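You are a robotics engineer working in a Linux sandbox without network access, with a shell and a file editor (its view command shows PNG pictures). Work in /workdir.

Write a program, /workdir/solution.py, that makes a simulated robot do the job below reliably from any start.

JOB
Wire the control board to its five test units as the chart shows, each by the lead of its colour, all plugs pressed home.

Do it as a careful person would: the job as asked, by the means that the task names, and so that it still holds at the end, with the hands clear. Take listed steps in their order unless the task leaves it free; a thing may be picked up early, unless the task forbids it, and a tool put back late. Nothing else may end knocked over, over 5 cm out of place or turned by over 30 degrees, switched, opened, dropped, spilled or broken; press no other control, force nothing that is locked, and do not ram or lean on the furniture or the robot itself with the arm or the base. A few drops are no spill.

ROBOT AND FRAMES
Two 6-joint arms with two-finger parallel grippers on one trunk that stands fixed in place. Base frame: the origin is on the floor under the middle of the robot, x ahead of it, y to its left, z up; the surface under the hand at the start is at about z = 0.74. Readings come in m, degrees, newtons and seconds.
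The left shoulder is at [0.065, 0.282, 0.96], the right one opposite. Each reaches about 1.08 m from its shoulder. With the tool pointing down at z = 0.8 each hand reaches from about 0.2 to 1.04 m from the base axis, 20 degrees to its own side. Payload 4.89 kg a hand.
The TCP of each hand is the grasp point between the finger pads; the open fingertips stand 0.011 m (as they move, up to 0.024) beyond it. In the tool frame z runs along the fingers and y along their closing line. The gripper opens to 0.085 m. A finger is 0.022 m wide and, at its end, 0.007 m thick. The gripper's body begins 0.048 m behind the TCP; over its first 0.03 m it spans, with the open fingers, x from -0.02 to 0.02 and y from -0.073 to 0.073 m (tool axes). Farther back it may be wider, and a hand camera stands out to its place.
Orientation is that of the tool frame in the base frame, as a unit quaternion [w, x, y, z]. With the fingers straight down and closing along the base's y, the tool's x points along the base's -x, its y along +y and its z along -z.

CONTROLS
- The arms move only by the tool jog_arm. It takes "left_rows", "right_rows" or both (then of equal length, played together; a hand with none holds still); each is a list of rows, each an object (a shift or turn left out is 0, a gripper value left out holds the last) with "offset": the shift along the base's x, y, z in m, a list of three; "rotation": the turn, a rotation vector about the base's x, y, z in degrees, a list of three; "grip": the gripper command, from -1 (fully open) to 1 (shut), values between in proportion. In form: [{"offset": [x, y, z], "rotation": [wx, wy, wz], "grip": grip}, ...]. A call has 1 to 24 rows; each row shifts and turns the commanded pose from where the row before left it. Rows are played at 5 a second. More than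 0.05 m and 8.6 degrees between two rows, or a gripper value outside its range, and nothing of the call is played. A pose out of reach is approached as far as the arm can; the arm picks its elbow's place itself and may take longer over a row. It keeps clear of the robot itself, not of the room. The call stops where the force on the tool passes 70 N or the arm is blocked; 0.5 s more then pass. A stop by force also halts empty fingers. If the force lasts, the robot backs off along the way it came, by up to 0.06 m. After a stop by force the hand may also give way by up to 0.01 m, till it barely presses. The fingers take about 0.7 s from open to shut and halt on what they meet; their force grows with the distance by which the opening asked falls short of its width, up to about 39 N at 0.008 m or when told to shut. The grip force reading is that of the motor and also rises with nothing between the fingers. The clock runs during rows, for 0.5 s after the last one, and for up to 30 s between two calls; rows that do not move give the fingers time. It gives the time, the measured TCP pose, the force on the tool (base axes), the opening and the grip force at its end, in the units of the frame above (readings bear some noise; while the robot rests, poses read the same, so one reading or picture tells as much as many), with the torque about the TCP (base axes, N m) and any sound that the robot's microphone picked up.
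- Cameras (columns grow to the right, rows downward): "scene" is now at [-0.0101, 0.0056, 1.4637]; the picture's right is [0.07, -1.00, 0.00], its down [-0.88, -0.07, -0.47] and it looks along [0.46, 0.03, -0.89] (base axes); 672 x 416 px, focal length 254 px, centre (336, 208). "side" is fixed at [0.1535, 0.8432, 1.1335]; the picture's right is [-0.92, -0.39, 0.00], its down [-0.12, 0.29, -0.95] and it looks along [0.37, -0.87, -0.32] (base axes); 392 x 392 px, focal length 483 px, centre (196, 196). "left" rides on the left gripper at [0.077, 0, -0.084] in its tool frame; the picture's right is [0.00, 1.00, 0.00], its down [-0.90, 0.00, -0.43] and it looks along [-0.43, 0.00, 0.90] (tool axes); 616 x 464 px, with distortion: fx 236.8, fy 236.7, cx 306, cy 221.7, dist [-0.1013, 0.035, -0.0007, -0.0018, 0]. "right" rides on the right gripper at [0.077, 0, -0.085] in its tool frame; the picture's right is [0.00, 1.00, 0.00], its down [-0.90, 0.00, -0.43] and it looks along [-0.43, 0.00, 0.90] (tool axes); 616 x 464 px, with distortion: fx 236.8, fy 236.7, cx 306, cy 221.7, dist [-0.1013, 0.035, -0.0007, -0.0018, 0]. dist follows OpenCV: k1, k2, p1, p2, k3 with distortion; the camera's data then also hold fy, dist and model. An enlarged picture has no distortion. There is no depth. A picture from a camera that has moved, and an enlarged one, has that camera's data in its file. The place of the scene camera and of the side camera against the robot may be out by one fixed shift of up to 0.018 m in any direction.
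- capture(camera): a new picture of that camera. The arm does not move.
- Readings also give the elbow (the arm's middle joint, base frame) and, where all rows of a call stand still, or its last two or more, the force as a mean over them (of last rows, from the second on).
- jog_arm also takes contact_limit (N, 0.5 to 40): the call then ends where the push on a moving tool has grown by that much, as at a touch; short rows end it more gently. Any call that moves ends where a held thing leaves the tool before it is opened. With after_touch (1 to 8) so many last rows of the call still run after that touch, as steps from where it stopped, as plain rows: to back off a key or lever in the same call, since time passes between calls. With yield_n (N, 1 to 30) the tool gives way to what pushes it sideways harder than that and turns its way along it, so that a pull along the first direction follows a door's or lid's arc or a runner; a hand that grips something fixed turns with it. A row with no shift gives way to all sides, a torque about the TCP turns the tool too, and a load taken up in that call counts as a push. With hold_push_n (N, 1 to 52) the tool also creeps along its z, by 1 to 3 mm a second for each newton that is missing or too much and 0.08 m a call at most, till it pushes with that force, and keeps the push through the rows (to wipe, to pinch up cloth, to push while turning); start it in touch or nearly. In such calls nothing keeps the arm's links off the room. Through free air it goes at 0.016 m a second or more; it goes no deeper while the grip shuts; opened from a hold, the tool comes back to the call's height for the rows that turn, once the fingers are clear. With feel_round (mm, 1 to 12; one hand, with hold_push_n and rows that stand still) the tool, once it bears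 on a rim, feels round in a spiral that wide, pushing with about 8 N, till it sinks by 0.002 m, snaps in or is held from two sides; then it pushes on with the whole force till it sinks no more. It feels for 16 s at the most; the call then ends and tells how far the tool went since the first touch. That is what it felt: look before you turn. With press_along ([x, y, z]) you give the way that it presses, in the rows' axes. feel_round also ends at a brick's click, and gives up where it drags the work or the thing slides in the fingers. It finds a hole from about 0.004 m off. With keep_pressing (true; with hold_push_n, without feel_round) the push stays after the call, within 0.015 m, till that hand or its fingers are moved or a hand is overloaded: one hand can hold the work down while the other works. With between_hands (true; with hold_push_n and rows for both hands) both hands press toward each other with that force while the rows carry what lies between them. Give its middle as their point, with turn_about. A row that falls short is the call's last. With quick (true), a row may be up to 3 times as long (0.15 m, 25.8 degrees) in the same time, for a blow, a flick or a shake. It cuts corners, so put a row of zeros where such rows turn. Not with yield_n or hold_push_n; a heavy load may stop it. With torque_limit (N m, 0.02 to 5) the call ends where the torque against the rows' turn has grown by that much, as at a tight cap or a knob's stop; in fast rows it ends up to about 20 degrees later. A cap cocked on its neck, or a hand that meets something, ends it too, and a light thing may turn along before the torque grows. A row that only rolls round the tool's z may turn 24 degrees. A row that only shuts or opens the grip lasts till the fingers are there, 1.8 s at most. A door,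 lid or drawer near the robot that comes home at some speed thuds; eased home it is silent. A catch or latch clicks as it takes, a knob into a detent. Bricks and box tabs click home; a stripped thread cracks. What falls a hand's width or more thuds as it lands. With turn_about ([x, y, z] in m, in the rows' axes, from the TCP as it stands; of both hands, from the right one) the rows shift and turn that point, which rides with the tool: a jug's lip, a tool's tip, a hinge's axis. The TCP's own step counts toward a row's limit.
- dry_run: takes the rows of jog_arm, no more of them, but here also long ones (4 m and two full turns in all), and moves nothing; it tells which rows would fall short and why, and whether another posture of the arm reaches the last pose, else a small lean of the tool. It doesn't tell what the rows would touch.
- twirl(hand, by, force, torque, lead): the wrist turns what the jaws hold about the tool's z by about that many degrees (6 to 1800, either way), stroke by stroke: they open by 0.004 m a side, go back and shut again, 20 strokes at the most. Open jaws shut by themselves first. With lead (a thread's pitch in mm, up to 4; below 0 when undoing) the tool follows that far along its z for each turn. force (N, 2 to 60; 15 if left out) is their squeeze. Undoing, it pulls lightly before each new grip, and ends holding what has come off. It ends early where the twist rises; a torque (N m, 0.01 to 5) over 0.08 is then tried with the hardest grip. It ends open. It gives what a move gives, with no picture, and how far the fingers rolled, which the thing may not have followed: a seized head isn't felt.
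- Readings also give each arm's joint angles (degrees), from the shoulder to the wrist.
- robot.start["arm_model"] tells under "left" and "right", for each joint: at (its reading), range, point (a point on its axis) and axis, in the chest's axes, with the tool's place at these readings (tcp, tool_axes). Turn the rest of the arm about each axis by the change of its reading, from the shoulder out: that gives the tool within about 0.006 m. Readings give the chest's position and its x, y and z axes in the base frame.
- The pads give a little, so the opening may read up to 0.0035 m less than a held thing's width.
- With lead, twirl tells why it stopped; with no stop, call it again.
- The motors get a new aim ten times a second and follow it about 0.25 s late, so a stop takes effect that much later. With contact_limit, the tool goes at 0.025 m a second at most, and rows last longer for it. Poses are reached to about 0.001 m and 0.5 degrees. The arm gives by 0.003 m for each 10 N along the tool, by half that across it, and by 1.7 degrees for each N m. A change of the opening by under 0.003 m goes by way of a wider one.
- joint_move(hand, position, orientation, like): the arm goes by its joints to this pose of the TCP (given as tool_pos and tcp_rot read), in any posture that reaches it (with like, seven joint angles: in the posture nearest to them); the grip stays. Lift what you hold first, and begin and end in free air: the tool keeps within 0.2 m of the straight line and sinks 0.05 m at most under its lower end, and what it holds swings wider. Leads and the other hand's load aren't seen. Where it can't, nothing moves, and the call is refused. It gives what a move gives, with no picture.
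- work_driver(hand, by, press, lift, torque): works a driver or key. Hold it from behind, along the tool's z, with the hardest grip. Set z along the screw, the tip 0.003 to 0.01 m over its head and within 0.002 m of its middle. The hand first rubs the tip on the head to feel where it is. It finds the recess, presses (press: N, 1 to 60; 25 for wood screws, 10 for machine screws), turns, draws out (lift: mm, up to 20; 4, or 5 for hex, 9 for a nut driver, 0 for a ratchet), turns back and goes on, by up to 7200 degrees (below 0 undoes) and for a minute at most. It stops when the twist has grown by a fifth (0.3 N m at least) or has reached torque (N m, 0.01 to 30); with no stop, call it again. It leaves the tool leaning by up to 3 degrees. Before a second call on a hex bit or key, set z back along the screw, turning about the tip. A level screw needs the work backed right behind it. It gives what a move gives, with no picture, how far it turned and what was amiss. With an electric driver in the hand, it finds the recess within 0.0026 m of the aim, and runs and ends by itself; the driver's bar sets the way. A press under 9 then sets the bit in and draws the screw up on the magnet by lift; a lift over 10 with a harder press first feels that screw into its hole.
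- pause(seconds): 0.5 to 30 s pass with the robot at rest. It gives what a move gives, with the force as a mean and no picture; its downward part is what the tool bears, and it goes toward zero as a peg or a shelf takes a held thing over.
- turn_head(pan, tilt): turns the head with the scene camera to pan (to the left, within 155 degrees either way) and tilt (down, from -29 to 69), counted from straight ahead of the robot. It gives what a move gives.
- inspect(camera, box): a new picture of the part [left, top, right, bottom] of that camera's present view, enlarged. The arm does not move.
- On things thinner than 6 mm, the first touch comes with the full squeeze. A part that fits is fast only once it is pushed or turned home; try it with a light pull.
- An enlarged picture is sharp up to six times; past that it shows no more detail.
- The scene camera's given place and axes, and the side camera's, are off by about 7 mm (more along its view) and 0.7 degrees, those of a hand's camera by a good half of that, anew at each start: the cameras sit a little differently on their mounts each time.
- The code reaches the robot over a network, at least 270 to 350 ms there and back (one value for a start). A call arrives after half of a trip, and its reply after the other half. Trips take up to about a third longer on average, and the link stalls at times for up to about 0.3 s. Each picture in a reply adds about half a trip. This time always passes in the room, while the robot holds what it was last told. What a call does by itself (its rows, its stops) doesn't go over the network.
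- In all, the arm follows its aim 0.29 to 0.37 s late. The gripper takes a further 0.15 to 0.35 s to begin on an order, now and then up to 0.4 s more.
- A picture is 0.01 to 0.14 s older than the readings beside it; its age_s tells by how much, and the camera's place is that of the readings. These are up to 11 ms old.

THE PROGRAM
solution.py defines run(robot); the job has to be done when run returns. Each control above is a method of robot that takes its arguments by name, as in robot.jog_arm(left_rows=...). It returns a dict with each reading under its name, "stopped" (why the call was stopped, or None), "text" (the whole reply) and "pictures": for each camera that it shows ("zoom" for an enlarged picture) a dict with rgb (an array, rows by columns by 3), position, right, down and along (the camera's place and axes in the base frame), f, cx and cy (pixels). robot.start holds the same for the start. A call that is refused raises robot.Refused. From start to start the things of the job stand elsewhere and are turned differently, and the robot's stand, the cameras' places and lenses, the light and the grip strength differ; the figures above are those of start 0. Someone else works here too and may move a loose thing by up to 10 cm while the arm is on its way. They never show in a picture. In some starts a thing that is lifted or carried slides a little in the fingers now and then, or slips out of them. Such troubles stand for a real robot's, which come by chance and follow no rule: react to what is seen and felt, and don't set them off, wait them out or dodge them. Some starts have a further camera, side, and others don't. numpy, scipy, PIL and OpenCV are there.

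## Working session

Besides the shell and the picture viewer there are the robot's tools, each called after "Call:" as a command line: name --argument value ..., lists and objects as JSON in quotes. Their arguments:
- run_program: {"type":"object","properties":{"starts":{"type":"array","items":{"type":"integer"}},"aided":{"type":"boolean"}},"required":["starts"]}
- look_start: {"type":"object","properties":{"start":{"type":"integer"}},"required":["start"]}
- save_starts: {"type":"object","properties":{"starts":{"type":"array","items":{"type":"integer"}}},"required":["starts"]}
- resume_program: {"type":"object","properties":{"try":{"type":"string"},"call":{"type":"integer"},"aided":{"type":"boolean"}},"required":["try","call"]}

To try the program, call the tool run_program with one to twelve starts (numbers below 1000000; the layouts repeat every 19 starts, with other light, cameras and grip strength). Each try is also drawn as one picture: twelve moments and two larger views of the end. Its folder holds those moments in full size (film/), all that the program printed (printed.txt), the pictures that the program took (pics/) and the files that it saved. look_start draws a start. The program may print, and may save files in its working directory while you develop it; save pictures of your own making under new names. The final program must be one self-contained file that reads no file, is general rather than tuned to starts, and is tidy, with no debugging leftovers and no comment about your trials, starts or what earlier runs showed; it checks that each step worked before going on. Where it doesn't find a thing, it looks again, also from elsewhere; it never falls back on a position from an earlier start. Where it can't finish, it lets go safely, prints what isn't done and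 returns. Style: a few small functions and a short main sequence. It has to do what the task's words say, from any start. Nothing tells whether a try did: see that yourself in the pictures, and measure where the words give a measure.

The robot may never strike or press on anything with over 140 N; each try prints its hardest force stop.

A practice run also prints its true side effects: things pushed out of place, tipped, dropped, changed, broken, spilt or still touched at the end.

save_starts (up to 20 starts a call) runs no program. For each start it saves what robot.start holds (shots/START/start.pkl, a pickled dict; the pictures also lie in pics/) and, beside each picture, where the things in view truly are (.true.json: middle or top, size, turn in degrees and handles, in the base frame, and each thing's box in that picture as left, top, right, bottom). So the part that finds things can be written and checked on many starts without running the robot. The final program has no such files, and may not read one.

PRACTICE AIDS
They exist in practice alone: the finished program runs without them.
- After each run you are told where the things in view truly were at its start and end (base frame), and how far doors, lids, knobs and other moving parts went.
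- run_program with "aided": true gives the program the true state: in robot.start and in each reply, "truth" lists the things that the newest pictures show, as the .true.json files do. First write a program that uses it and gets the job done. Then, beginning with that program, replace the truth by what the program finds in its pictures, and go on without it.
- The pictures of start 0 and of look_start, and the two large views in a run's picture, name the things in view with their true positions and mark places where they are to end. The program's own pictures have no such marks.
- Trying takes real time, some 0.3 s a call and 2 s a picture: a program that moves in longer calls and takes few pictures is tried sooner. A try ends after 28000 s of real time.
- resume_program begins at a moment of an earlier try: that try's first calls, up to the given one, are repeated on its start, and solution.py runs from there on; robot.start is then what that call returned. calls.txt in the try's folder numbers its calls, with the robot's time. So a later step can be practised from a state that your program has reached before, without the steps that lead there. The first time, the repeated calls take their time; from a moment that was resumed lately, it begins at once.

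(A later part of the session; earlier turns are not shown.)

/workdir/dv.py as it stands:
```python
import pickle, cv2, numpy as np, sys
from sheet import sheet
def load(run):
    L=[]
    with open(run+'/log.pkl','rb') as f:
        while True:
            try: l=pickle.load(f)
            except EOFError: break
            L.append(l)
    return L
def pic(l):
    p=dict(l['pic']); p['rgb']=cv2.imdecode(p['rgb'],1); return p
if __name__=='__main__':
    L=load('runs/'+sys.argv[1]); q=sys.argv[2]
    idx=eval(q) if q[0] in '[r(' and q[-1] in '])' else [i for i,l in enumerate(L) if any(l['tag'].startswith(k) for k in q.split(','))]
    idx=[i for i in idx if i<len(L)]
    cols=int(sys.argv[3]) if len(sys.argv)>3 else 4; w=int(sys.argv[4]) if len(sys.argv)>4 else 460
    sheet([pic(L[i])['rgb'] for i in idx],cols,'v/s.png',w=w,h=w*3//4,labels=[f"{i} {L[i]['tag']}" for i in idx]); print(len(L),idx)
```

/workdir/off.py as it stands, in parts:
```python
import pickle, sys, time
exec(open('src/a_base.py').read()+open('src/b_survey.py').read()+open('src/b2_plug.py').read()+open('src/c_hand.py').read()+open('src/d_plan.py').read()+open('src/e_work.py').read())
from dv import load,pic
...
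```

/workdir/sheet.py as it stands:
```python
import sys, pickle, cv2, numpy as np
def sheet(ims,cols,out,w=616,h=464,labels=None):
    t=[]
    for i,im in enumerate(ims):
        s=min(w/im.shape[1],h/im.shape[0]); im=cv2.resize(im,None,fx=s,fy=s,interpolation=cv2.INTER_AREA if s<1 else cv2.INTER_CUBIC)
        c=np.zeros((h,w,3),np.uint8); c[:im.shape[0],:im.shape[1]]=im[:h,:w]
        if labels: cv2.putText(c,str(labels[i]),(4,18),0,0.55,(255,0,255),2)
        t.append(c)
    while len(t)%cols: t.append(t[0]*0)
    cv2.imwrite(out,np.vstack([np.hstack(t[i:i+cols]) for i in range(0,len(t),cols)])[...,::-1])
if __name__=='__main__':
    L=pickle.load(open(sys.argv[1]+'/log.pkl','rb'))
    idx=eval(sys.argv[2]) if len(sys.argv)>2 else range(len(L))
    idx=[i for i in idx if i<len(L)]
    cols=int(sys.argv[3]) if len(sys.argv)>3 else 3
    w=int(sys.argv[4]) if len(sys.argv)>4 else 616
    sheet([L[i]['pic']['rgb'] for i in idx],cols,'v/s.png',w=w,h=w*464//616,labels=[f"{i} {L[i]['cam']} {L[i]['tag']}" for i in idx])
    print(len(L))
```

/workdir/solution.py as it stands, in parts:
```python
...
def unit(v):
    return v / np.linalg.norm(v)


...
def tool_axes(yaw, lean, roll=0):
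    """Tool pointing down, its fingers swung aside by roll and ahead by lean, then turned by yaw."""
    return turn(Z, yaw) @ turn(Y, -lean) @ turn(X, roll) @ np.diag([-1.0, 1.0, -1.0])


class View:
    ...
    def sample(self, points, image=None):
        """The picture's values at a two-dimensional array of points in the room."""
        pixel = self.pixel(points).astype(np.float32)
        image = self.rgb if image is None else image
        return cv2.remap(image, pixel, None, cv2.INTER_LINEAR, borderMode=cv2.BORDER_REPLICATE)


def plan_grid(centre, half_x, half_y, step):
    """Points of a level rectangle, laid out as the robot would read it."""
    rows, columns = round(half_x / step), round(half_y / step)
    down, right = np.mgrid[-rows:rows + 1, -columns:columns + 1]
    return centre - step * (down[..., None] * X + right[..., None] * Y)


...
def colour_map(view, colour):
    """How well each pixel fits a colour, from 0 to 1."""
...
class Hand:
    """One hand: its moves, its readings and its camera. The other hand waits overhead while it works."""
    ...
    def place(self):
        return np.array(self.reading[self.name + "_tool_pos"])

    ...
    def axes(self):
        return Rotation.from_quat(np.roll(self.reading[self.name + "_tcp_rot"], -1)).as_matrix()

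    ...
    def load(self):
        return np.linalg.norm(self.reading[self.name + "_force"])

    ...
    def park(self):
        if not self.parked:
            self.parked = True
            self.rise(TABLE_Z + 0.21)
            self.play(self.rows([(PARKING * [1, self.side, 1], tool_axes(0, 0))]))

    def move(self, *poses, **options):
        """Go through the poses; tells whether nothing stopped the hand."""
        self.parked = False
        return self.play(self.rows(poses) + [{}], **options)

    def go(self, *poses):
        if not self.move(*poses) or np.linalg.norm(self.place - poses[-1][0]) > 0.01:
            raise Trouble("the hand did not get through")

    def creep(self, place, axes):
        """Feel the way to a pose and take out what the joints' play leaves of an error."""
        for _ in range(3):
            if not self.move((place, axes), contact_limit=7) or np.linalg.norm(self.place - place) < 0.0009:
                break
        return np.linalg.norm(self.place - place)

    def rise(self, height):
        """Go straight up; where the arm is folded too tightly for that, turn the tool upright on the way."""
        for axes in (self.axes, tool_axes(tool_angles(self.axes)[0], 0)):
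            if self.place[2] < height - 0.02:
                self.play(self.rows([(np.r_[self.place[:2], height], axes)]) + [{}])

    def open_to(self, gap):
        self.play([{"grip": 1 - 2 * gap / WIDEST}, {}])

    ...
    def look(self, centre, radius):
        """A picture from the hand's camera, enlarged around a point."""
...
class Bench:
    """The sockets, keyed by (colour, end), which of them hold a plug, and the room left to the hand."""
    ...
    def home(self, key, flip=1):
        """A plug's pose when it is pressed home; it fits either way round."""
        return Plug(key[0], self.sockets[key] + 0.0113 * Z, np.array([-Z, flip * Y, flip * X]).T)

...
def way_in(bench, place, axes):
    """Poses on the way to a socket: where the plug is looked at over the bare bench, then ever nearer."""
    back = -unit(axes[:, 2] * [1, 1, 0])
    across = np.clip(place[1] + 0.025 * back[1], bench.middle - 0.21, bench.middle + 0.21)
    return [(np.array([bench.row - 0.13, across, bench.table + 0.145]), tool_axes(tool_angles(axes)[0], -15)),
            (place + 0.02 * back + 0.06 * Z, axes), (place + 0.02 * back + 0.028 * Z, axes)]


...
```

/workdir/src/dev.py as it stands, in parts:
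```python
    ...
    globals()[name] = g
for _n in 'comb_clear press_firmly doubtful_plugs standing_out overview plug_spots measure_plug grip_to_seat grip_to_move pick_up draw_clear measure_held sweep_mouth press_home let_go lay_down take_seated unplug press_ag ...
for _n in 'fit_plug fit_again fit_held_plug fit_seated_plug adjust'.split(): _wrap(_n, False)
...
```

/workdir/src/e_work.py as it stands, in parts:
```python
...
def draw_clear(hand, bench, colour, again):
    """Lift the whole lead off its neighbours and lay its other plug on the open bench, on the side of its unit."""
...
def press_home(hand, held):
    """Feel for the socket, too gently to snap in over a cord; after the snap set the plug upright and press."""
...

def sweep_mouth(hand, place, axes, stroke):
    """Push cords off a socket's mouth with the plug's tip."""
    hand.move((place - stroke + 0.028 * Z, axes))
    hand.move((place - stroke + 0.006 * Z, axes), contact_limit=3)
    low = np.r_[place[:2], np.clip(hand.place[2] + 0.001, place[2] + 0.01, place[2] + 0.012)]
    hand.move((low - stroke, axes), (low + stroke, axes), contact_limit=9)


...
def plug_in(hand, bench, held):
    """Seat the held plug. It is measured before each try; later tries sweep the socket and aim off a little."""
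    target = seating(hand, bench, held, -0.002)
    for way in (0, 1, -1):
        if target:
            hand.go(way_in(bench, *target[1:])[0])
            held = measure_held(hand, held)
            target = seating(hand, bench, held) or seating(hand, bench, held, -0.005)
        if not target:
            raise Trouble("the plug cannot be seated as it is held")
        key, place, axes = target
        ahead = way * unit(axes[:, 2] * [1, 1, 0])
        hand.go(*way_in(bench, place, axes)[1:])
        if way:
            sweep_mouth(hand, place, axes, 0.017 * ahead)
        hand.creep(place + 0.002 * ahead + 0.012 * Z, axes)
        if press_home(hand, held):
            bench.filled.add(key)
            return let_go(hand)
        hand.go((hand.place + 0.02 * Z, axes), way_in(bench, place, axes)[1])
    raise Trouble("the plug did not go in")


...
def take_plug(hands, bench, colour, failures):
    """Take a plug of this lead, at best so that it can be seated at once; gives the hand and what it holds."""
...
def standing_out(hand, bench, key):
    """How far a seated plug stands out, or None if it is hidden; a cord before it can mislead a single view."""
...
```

Call:
run_program --starts '[102,105,106]'

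```text
start 102: the program ran to its end; ended at 152 s after 76 calls; force stops 0; side effects: wr brown lead a is still touched; picture: runs/027_start102/film.png
truly, at the start (base frame, m): brown lead middle [0.332, -0.148, 0.743]; brown plug middle [0.326, -0.04, 0.746], turned -10.0 degrees; brown plug middle [0.374, -0.048, 0.746], turned -10.0 degrees; red lead middle [0.232, -0.279, 0.743]; red plug middle [0.221, -0.171, 0.746], turned -7.0 degrees; red plug middle [0.269, -0.176, 0.746], turned -7.0 degrees; yellow lead middle [0.312, 0.193, 0.743]; yellow plug middle [0.297, 0.299, 0.746], turned -1.0 degrees; yellow plug middle [0.345, 0.298, 0.746], turned -1.0 degrees; white lead middle [0.353, 0.062, 0.743]; white plug middle [0.343, 0.17, 0.746], turned -8.0 degrees; white plug middle [0.391, 0.164, 0.746], turned -8.0 degrees; blue lead middle [0.224, -0.008, 0.743]; blue plug middle [0.248, 0.094, 0.746], turned -29.0 degrees; blue plug middle [0.292, 0.079, 0.746], turned -28.0 degrees; thumb bolt middle [0.475, 0.43, 0.763], turned -90.0 degrees
truly, at the end (base frame, m): brown lead middle [0.359, 0.143, 0.791]; brown plug middle [0.317, 0.083, 0.859], turned 90.0 degrees; brown plug middle [0.259, 0.263, 0.749], turned -45.0 degrees; red lead middle [0.232, -0.279, 0.743]; red plug middle [0.221, -0.171, 0.746], turned -7.0 degrees; red plug middle [0.269, -0.176, 0.746], turned -7.0 degrees; yellow lead middle [0.312, 0.193, 0.743]; yellow plug middle [0.297, 0.299, 0.746], turned -1.0 degrees; yellow plug middle [0.345, 0.298, 0.746], turned -1.0 degrees; white lead middle [0.352, 0.062, 0.743]; white plug middle [0.343, 0.17, 0.746], turned -8.0 degrees; white plug middle [0.391, 0.164, 0.746], turned -7.0 degrees; blue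 lead middle [0.224, -0.008, 0.743]; blue plug middle [0.248, 0.094, 0.746], turned -29.0 degrees; blue plug middle [0.292, 0.079, 0.746], turned -28.0 degrees; frame wheel middle [0.39, 0.43, 0.769], turned -90.0 degrees
t=148.3 calls=76 wall=186 CAP 76 186s

start 105: the program ran to its end; ended at 155 s after 76 calls; force stops 0; side effects: wr brown lead a is still touched; picture: runs/027_start105/film.png
truly, at the start (base frame, m): brown lead middle [0.42, -0.083, 0.743]; brown plug middle [0.375, 0.016, 0.746], turned 11.0 degrees; brown plug middle [0.422, 0.026, 0.747], turned 11.0 degrees; red lead middle [0.287, -0.175, 0.743]; red plug middle [0.292, -0.066, 0.746], turned -16.0 degrees; red plug middle [0.338, -0.079, 0.746], turned -16.0 degrees; yellow lead middle [0.355, 0.242, 0.743]; yellow plug middle [0.387, 0.345, 0.746], turned -30.0 degrees; yellow plug middle [0.428, 0.321, 0.746], turned -30.0 degrees; white lead middle [0.4, 0.083, 0.743]; white plug middle [0.381, 0.157, 0.746], turned -8.0 degrees; white plug middle [0.429, 0.15, 0.746], turned -8.0 degrees; blue lead middle [0.269, 0.059, 0.743]; blue plug middle [0.287, 0.166, 0.746], turned -23.0 degrees; blue plug middle [0.332, 0.147, 0.746], turned -23.0 degrees; thumb bolt middle [0.525, 0.48, 0.763], turned -90.0 degrees
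truly, at the end (base frame, m): brown lead middle [0.463, 0.187, 0.781]; brown plug middle [0.479, 0.133, 0.815], turned 90.0 degrees; brown plug middle [0.338, 0.291, 0.748], turned -102.0 degrees; red lead middle [0.287, -0.175, 0.743]; red plug middle [0.292, -0.066, 0.746], turned -16.0 degrees; red plug middle [0.338, -0.079, 0.746], turned -16.0 degrees; yellow lead middle [0.355, 0.242, 0.743]; yellow plug middle [0.387, 0.345, 0.746], turned -30.0 degrees; yellow plug middle [0.428, 0.321, 0.746], turned -30.0 degrees; white lead middle [0.399, 0.083, 0.743]; white plug middle [0.381, 0.157, 0.746], turned -8.0 degrees; white plug middle [0.429, 0.15, 0.746], turned -8.0 degrees; blue lead middle [0.269, 0.059, 0.743]; blue plug middle [0.287, 0.166, 0.746], turned -23.0 degrees; blue plug middle [0.332, 0.147, 0.746], turned -23.0 degrees; wiring chart middle [0.743, 0.188, 0.873], turned -89.0 degrees
t=154.7 calls=76 wall=192 CAP 76 192s

start 106: the program ran to its end; ended at 158 s after 76 calls; force stops 0; side effects: wr brown lead a is still touched; picture: runs/027_start106/film.png
truly, at the start (base frame, m): brown lead middle [0.365, -0.16, 0.743]; brown plug middle [0.367, -0.05, 0.746], turned -16.0 degrees; brown plug middle [0.414, -0.063, 0.746], turned -15.0 degrees; red lead middle [0.294, -0.22, 0.743]; red plug middle [0.284, -0.111, 0.746], turned -7.0 degrees; red plug middle [0.329, -0.118, 0.746], turned -10.0 degrees; yellow lead middle [0.39, 0.2, 0.743]; yellow plug middle [0.35, 0.301, 0.746], turned 9.0 degrees; yellow plug middle [0.398, 0.308, 0.746], turned 9.0 degrees; white lead middle [0.424, 0.116, 0.744]; white plug middle [0.383, 0.216, 0.746], turned 12.0 degrees; white plug middle [0.43, 0.226, 0.746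], turned 12.0 degrees; blue lead middle [0.302, -0.037, 0.743]; blue plug middle [0.296, 0.062, 0.746], turned -19.0 degrees; blue plug middle [0.342, 0.046, 0.746], turned -19.0 degrees; thumb bolt middle [0.525, 0.43, 0.763], turned -90.0 degrees
truly, at the end (base frame, m): brown lead middle [0.463, 0.137, 0.781]; brown plug middle [0.481, 0.083, 0.816], turned 89.0 degrees; brown plug middle [0.336, 0.239, 0.748], turned -100.0 degrees; red lead middle [0.294, -0.22, 0.743]; red plug middle [0.281, -0.112, 0.747], turned -4.0 degrees; red plug middle [0.329, -0.118, 0.746], turned -10.0 degrees; yellow lead middle [0.39, 0.2, 0.743]; yellow plug middle [0.35, 0.301, 0.746], turned 9.0 degrees; yellow plug middle [0.398, 0.308, 0.746], turned 9.0 degrees; white lead middle [0.424, 0.116, 0.744]; white plug middle [0.383, 0.216, 0.746], turned 12.0 degrees; white plug middle [0.43, 0.226, 0.746], turned 12.0 degrees; blue lead middle [0.301, -0.035, 0.743]; blue plug middle [0.296, 0.062, 0.746], turned -19.0 degrees; blue plug middle [0.349, 0.052, 0.746], turned -20.0 degrees; wiring chart middle [0.718, -0.072, 0.873], turned -88.0 degrees
t=157.4 calls=76 wall=206 CAP 76 206s
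```

```bash
cd /workdir; ls runs/027_start10*; grep -n "^CAP" solution.py src/dev.py; grep -c "survey:" runs/027_start105/detail.txt; diff -r src src_v8 | head -60
```

```text
runs/027_start102:
calib.pkl
calls.txt
detail.txt
film
film.png
log.pkl
pics
printed.txt
res.pkl
solution.py
wiring.pkl

runs/027_start105:
calib.pkl
calls.txt
detail.txt
film
film.png
log.pkl
pics
printed.txt
res.pkl
solution.py
wiring.pkl

runs/027_start106:
calib.pkl
calls.txt
detail.txt
film
film.png
log.pkl
pics
printed.txt
res.pkl
solution.py
wiring.pkl
solution.py:1199:CAP, WALL, T0 = 75, 3300, time.time()
src/dev.py:6:CAP, WALL, T0 = 900, 3300, time.time()
0
diff -r src/c_hand.py src_v8/c_hand.py
138c138
<     height, sightings = TABLE_Z + SOCKET_HEIGHT, []
---
>     height, marks = TABLE_Z + SOCKET_HEIGHT, []
142,149c142,145
<             same = next((seen for seen in sightings if np.linalg.norm(mark - np.mean(seen, 0)) < 0.016), None)
<             if same is None:
<                 sightings.append([mark])
<             else:
<                 same.append(mark)
<         row = in_one_row([np.mean(seen, 0) for seen in sightings])
<         if len(row) == 10:
<             return row
---
>             if all(np.linalg.norm(mark - other) > 0.016 for other in marks):
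>                 marks.append(mark)
>         if len(in_one_row(marks)) == 10:
>             return in_one_row(marks)
diff -r src/dev.py src_v8/dev.py
83d82
<     pickle.dump((wiring, {n: (h.camera_error, h.white) for n, h in SPY[0].hands.items()}), open('calib.pkl', 'wb'))
```

```bash
cd /workdir; python3 - <<'E'
p='src/e_work.py'; s=open(p).read()
s=s.replace('''def sweep_mouth(hand, place, axes, stroke):''','''def cord_beside(hand, bench, key):
    """Whether another lead's cord is seen where the plug's body has to go."""
    view = hand.look(bench.sockets[key], 0.03)
    footprint = plan_grid(bench.sockets[key] + 0.002 * Z, 0.008, 0.008, 0.0005)
    others = {colour for colour, _ in bench.filled} - {key[0], "white"}
    return any(view.sample(footprint, colour_map(view, colour)).mean() > 0.03 for colour in others)


def sweep_mouth(hand, place, axes, stroke):''')
old=s[s.index('        ahead = way * unit('):s.index('        if press_home(hand, held):')]
new='''        ahead, (_, above, near) = unit(axes[:, 2] * [1, 1, 0]), way_in(bench, place, axes)
        hand.go(above)
        if way or cord_beside(hand, bench, key):
            sweep_mouth(hand, place, axes, 0.017 * (way or 1) * ahead)
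        else:
            hand.go(near)
        hand.creep(place + 0.002 * way * ahead + 0.012 * Z, axes)
'''
s=s.replace(old,new)
s=s.replace("hand.go((hand.place + 0.02 * Z, axes), way_in(bench, place, axes)[1])","hand.go((hand.place + 0.02 * Z, axes), above)")
open(p,'w').write(s)
p='src/dev.py'; s=open(p).read()
s=s.replace("'comb_clear press_firmly","'cord_beside comb_clear press_firmly")
open(p,'w').write(s)
E
cat > src/bed.py <<'E'

# ---- test bed
def _bed(robot):
    t = robot.start['time_s']
    name = '102' if t > 1100 else '106'
    wiring, cal = pickle.load(open(f'/workdir/runs/027_start{name}/calib.pkl', 'rb'))
    pics = {c: robot.robot.capture(camera=c)['pictures'][c] for c in ('left', 'right')}
    robot.start = dict(robot.start, pictures=pics)
    hands = left, right = Hand(robot, 'left'), Hand(robot, 'right')
    left.other, right.other = right, left
    for h in hands:
        h.camera_error, h.white = cal[h.name]; h.parked = h.place[2] > 1.3
    bench = Bench(wiring)
    BED(hands, bench, name, t)
    for h in hands: h.open_to(0.04); h.park()
_run = _bed
E
cat > src/bed1.py <<'E'
def BED(hands, bench, name, t):
    global cord_beside
    bench.filled = {k for k in bench.sockets if k[0] != 'blue'}
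    _cb = cord_beside
    cord_beside = lambda *a: _cb(*a) and False
    hand, held = take_plug(hands, bench, 'blue', 0)
    draw_clear(hand, bench, 'blue', again=False)
    plug_in(hand, bench, held)
    key = ('blue', 'port'); home = bench.home(key); h = hands[1]
    h.open_to(0.04)
    standing_out(h, bench, key)
    for x, z, lean in ((-0.06, 0.1, -5), (0.0, 0.11, -20), (0.05, 0.11, -30)):
        h.rise(bench.table + 0.2)
        h.move((home.centre + [x, 0, z], tool_axes(0, lean)))
        h.look(home.centre, 0.03)
E
./build.sh "dev.py bed.py bed1.py"; sed -n '/^def plug_in/,/^def lay_down/p' solution.py
```

```text
1324 ../solution.py
def plug_in(hand, bench, held):
    """Seat the held plug. It is measured before each try; later tries sweep the socket and aim off a little."""
    target = seating(hand, bench, held, -0.002)
    for way in (0, 1, -1):
        if target:
            hand.go(way_in(bench, *target[1:])[0])
            held = measure_held(hand, held)
            target = seating(hand, bench, held) or seating(hand, bench, held, -0.005)
        if not target:
            raise Trouble("the plug cannot be seated as it is held")
        key, place, axes = target
        ahead, (_, above, near) = unit(axes[:, 2] * [1, 1, 0]), way_in(bench, place, axes)
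        hand.go(above)
        if way or cord_beside(hand, bench, key):
            sweep_mouth(hand, place, axes, 0.017 * (way or 1) * ahead)
        else:
            hand.go(near)
        hand.creep(place + 0.002 * way * ahead + 0.012 * Z, axes)
        if press_home(hand, held):
            bench.filled.add(key)
            return let_go(hand)
        hand.go((hand.place + 0.02 * Z, axes), above)
    raise Trouble("the plug did not go in")


def lay_down(hand, bench, held):
```

Call:
resume_program --try "026_start106" --call 422 --aided true

```text
start 106: the program ran to its end; ended at 1070 s after 57 calls; force stops 0; side effects: none; picture: runs/028_start106/film.png
truly, at the start (base frame, m): brown lead middle [0.365, -0.16, 0.743]; brown plug middle [0.367, -0.05, 0.746], turned -16.0 degrees; brown plug middle [0.414, -0.063, 0.746], turned -15.0 degrees; red lead middle [0.294, -0.22, 0.743]; red plug middle [0.284, -0.111, 0.746], turned -7.0 degrees; red plug middle [0.329, -0.118, 0.746], turned -10.0 degrees; yellow lead middle [0.39, 0.2, 0.743]; yellow plug middle [0.35, 0.301, 0.746], turned 9.0 degrees; yellow plug middle [0.398, 0.308, 0.746], turned 9.0 degrees; white lead middle [0.424, 0.116, 0.744]; white plug middle [0.383, 0.216, 0.746], turned 12.0 degrees; white plug middle [0.43, 0.226, 0.746], turned 12.0 degrees; blue lead middle [0.302, -0.037, 0.743]; blue plug middle [0.296, 0.062, 0.746], turned -19.0 degrees; blue plug middle [0.342, 0.046, 0.746], turned -19.0 degrees; thumb bolt middle [0.525, 0.43, 0.763], turned -90.0 degrees
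truly, at the end (base frame, m): brown lead middle [0.501, 0.12, 0.799]; brown plug middle [0.5, 0.084, 0.788], turned 89.0 degrees; brown plug middle [0.5, 0.17, 0.788], turned -90.0 degrees; red lead middle [0.501, 0.133, 0.825]; red plug middle [0.5, 0.25, 0.788], turned 90.0 degrees; red plug middle [0.5, 0.02, 0.788], turned 90.0 degrees; yellow lead middle [0.507, -0.049, 0.811]; yellow plug middle [0.5, 0.051, 0.788], turned 89.0 degrees; yellow plug middle [0.5, -0.12, 0.788], turned 89.0 degrees; white lead middle [0.482, -0.103, 0.801]; white plug middle [0.5, -0.044, 0.788], turned 90.0 degrees; white plug middle [0.5, -0.18, 0.788], turned 90.0 degrees; blue lead middle [0.461, -0.066, 0.785]; blue plug middle [0.348, -0.183, 0.747], turned -45.0 degrees; blue plug middle [0.5, -0.012, 0.788], turned 90.0 degrees
t=1070.2 calls=55 wall=2065
```

```bash
cd /workdir; sed -n '/^measure_held/,$p' runs/028_start106/detail.txt | cut -c1-230; python3 dv.py 028_start106 '[0,5,6,7,8,9,10,11]' 4 460
```

```text
measure_held left blue[-0.0036  0.      0.0244][ -0. -53.   0.] q0.99 
  #25 pic 5 measure_held blue
= fit_held_plug blue[ 0.3671 -0.0113  0.8594][-180.   37.   -0.] q0.95 ERR [-0.9 -0.3 -0.6] dtilt 1 cpu 1.5
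= fit_held_plug blue[ 0.3673 -0.0115  0.8592][180.  43.  90.] q0.48 ERR [-0.7 -0.5 -0.8] dtilt -5 cpu 0.9
= measure_held blue[-0.0033  0.      0.0242][ -0. -52.   0.] q0.95  cpu 2.4
  #27 t=1017.3 L 8  [0.4618, -0.0121, 0.8652] [ 0. 39. -0.] F [0.1, -0.4, 0.2] gap 0.0132 
cord_beside left  (blue, port) 
  #28 pic 6 cord_beside 
= cord_beside True  cpu 0.1
  #29 t=1019.3 L 2  [0.4622, -0.0112, 0.8313] [-0. 38.  0.] F [0.0, 0.0, 0.5] gap 0.0132 
  #30 t=1021.5 L 2 {'contact_limit': 7} [0.4836, -0.013, 0.8171] [-0. 38. -0.] F [-0.9, 0.0, -0.2] gap 0.0132 
  #31 t=1022.9 L 2 {'contact_limit': 7} [0.4817, -0.0124, 0.8165] [ 0. 38.  0.] F [1.0, -0.3, 0.2] gap 0.0132 
press_home left blue[-0.0033  0.      0.0242][ -0. -52.   0.] q0.95 
  #32 t=1027.7 L 5 {'hold_push_n': 16, 'feel_round': 6, 'press_along': [0, 0, -1]} [0.4803, -0.0122, 0.8038] [ 1. 41. -0.] F [-0.4, 1.7, -0.5] gap 0.013 stopped in row 5 (left hand): it sank and bears again, or is held from two si
  #33 t=1029.1 L 2  [0.4824, -0.0119, 0.8063] [-0. 38.  0.] F [-0.1, 0.7, 2.1] gap 0.013 
press_firmly left 
  #34 t=1031.1 L 5 {'hold_push_n': 26, 'press_along': [0, 0, -1]} [0.4822, -0.0122, 0.8019] [ 0. 39.  0.] F [-1.8, 3.5, 21.1] gap 0.013 
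  #35 t=1033.1 L 5 {'hold_push_n': 2, 'press_along': [0, 0, -1]} [0.4826, -0.0122, 0.8022] [ 0. 38.  0.] F [0.6, 0.3, 0.6] gap 0.013 
= press_firmly None  cpu 0.0
= press_home True  cpu 0.0
let_go left 
  #36 t=1034.9 L 2  [0.4826, -0.0121, 0.8022] [ 0. 38.  0.] F [0.5, 0.1, 0.0] gap 0.0212 
  #37 t=1036.8 L 5  [0.3843, -0.0134, 0.9277] [ 0. 38.  0.] F [0.2, 0.6, -0.4] gap 0.0218 
= let_go None  cpu 0.0
  #38 t=1038.8 R 2  [0.4499, -0.3295, 1.3811] [-0. -0. -0.] F [0.8, 0.1, -0.4] gap 0.0398 
standing_out right  (blue, port) 
  #39 t=1040.2 L 2  [0.3835, -0.0137, 0.9498] [ 0. 38.  0.] F [-0.1, -0.5, -0.3] gap 0.0218 
  #40 t=1044.2 L 14  [0.451, 0.3323, 1.3803] [-0.  0. -0.] F [0.0, 0.3, 0.2] gap 0.0218 
  #41 t=1048.8 R 18  [0.3711, -0.0128, 0.8519] [ 0.  5. -0.] F [-0.1, 0.1, -0.4] gap 0.0398 
  #42 pic 7 standing_out 
= fit_seated_plug blue[ 0.5001 -0.0123  0.7871][-170.   89.   10.] q0.69 ERR [ 0.1 -0.3 -0.9] dtilt 0 cpu 0.3
= standing_out -0.0006  cpu 0.3
  #43 t=1051.5 R 4  [0.3703, -0.0119, 0.9397] [ 0.  5. -0.] F [-0.1, 0.9, 0.6] gap 0.0398 
  #44 t=1053.3 R 4  [0.4389, -0.0128, 0.8857] [-0. -5. -0.] F [-0.5, 0.2, 0.5] gap 0.0398 
  #45 pic 8 
  #46 t=1055.5 R 3  [0.4384, -0.0142, 0.9401] [-0. -5. -0.] F [-0.1, -0.5, -0.1] gap 0.0398 
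  #47 t=1057.2 R 3  [0.5022, -0.0096, 0.8986] [  0. -20.  -0.] F [0.3, 0.8, -1.1] gap 0.0398 
  #48 pic 9 
  #49 t=1059.4 R 3  [0.5015, -0.0099, 0.9395] [  0. -20.  -0.] F [-0.3, 0.2, 0.9] gap 0.0398 
  #50 t=1061.0 R 3  [0.5498, -0.0125, 0.8978] [ -0. -30.   0.] F [-0.6, -1.1, -0.1] gap 0.0398 
  #51 pic 10 
  #52 t=1063.3 L 2  [0.4516, 0.3321, 1.3808] [-0. -0.  0.] F [0.8, 0.0, -0.5] gap 0.0398 
  #53 t=1064.8 R 2  [0.5499, -0.0125, 0.8976] [ -0. -30.   0.] F [-0.7, 0.7, 0.3] gap 0.0398 
  #54 t=1066.3 R 3  [0.5495, -0.0116, 0.9494] [ -0. -30.   0.] F [-0.5, -0.4, 0.0] gap 0.0398 
  #55 t=1070.2 R 14  [0.4494, -0.3299, 1.38] [ 0. -0.  0.] F [-0.6, -0.2, 0.0] gap 0.0398 
11 [0, 5, 6, 7, 8, 9, 10]
```

View /workdir/v/s.png

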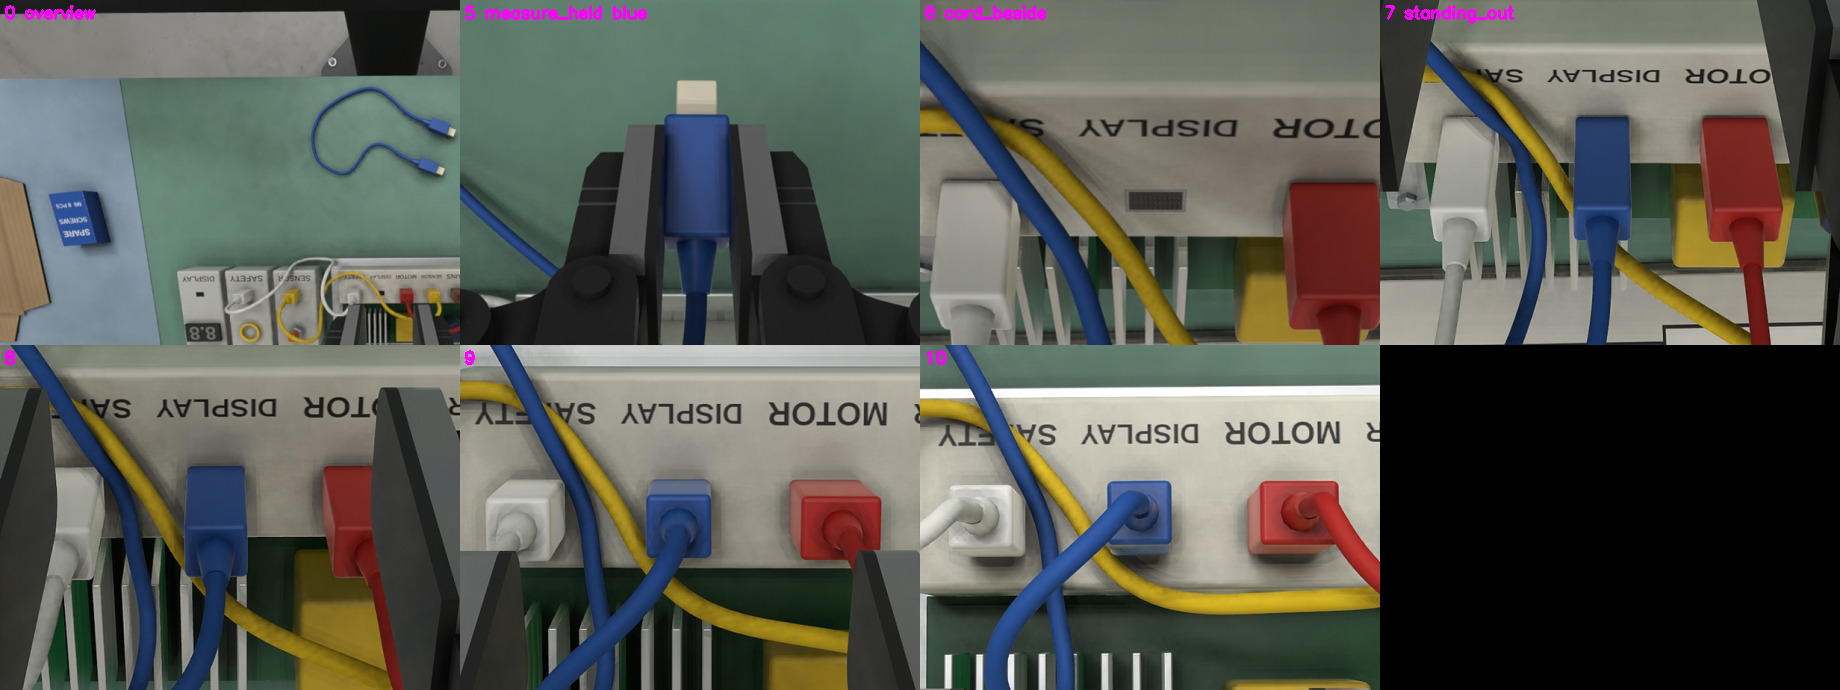

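```bash
cd /workdir; cat > src/bed1.py <<'E'
def BED(hands, bench, name, t):
    global sweep_mouth
    bench.filled = {k for k in bench.sockets if k[0] != 'blue'}
    key = ('blue', 'port'); home = bench.home(key); h = hands[1]
    _sw = sweep_mouth
    def sweep_mouth(hand, place, axes, stroke):
        _sw(hand, place, axes, stroke)
        _, above, near = way_in(bench, place, axes)
        hand.go((place + 0.028 * Z, axes), above)
        cord_beside(hand, bench, key)
        hand.go(near)
    hand, held = take_plug(hands, bench, 'blue', 0)
    draw_clear(hand, bench, 'blue', again=False)
    plug_in(hand, bench, held)
    h.open_to(0.04)
    standing_out(h, bench, key)
    for x, z, lean in ((0.05, 0.11, -30),):
        h.rise(bench.table + 0.2)
        h.move((home.centre + [x, 0, z], tool_axes(0, lean)))
        h.look(home.centre, 0.03)
E
./build.sh "dev.py bed.py bed1.py"
```

```text
1329 ../solution.py
```

Call:
resume_program --try "026_start106" --call 422 --aided true

```text
start 106: the program ran to its end; ended at 1070 s after 55 calls; force stops 0; side effects: none; picture: runs/029_start106/film.png
truly, at the start (base frame, m): brown lead middle [0.365, -0.16, 0.743]; brown plug middle [0.367, -0.05, 0.746], turned -16.0 degrees; brown plug middle [0.414, -0.063, 0.746], turned -15.0 degrees; red lead middle [0.294, -0.22, 0.743]; red plug middle [0.284, -0.111, 0.746], turned -7.0 degrees; red plug middle [0.329, -0.118, 0.746], turned -10.0 degrees; yellow lead middle [0.39, 0.2, 0.743]; yellow plug middle [0.35, 0.301, 0.746], turned 9.0 degrees; yellow plug middle [0.398, 0.308, 0.746], turned 9.0 degrees; white lead middle [0.424, 0.116, 0.744]; white plug middle [0.383, 0.216, 0.746], turned 12.0 degrees; white plug middle [0.43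, 0.226, 0.746], turned 12.0 degrees; blue lead middle [0.302, -0.037, 0.743]; blue plug middle [0.296, 0.062, 0.746], turned -19.0 degrees; blue plug middle [0.342, 0.046, 0.746], turned -19.0 degrees; thumb bolt middle [0.525, 0.43, 0.763], turned -90.0 degrees
truly, at the end (base frame, m): brown lead middle [0.501, 0.12, 0.799]; brown plug middle [0.5, 0.084, 0.788], turned 89.0 degrees; brown plug middle [0.5, 0.17, 0.788], turned -90.0 degrees; red lead middle [0.501, 0.133, 0.825]; red plug middle [0.5, 0.25, 0.788], turned 90.0 degrees; red plug middle [0.5, 0.02, 0.788], turned 90.0 degrees; yellow lead middle [0.51, -0.047, 0.812]; yellow plug middle [0.5, 0.052, 0.788], turned 89.0 degrees; yellow plug middle [0.5, -0.12, 0.788], turned 89.0 degrees; white lead middle [0.482, -0.103, 0.801]; white plug middle [0.5, -0.044, 0.788], turned 90.0 degrees; white plug middle [0.5, -0.18, 0.788], turned 90.0 degrees; blue lead middle [0.468, -0.064, 0.785]; blue plug middle [0.355, -0.179, 0.747], turned -46.0 degrees; blue plug middle [0.5, -0.012, 0.788], turned 90.0 degrees
t=1070.3 calls=53 wall=266
```

```bash
cd /workdir; sed -n '/^cord_beside/,/^let_go/p' runs/029_start106/detail.txt | cut -c1-190; python3 dv.py 029_start106 '[6,7,8,9]' 4 460
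```

```text
cord_beside left  (blue, port) 
  #27 pic 6 cord_beside 
= cord_beside True  cpu 0.1
sweep_mouth left [ 0.4814 -0.012   0.8042] axes[-0. 38.  0.] [ 0.017  0.    -0.   ] 
  #28 t=1018.5 L 2  [0.4637, -0.0124, 0.8316] [ 0. 39. -0.] F [0.2, -0.7, 1.1] gap 0.0133 
  #29 t=1020.6 L 2 {'contact_limit': 3} [0.4646, -0.0118, 0.8127] [ 0. 39. -0.] F [0.4, -0.5, 1.6] gap 0.0133 stopped in row 2 (left hand): the force on the tool changed by as much as was as
  #30 t=1023.4 L 3 {'contact_limit': 9} [0.498, -0.0103, 0.8148] [ 0. 39. -0.] F [0.2, 0.5, -0.6] gap 0.0133 
= sweep_mouth None  cpu 0.0
  #31 t=1025.0 L 3  [0.4619, -0.0148, 0.8651] [-0. 38.  0.] F [-0.1, 0.2, -0.7] gap 0.0133 
cord_beside left  (blue, port) 
  #32 pic 7 cord_beside 
= cord_beside False  cpu 0.1
  #33 t=1027.0 L 2  [0.4614, -0.0119, 0.8315] [-0. 38.  0.] F [-0.1, 0.2, 0.7] gap 0.0133 
  #34 t=1029.2 L 2 {'contact_limit': 7} [0.4815, -0.011, 0.816] [ 0. 39. -0.] F [-0.3, 0.5, 0.8] gap 0.0133 
  #35 t=1030.6 L 2 {'contact_limit': 7} [0.4812, -0.0121, 0.8159] [-0. 38.  0.] F [-0.7, 0.3, -0.1] gap 0.0133 
press_home left blue[-0.0042  0.      0.0245][ -0. -52.   0.] q0.95 
  #36 t=1035.0 L 5 {'hold_push_n': 16, 'feel_round': 6, 'press_along': [0, 0, -1]} [0.4806, -0.0124, 0.8032] [ 1. 40. -0.] F [0.8, 0.5, 1.5] gap 0.0133 stopped in row 5 (left hand): it sank 
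  #37 t=1036.5 L 2  [0.4817, -0.0121, 0.804] [-0. 38. -0.] F [0.8, -0.3, 0.1] gap 0.0133 
press_firmly left 
  #38 t=1038.5 L 5 {'hold_push_n': 26, 'press_along': [0, 0, -1]} [0.4817, -0.0122, 0.8015] [ 0. 40. -0.] F [-2.0, 3.4, 23.4] gap 0.013 
  #39 t=1040.5 L 5 {'hold_push_n': 2, 'press_along': [0, 0, -1]} [0.4822, -0.0121, 0.8018] [-0. 39.  0.] F [0.3, 0.1, 1.9] gap 0.013 
= press_firmly None  cpu 0.0
= press_home True  cpu 0.0
let_go left 
10 [6, 7, 8, 9]
```

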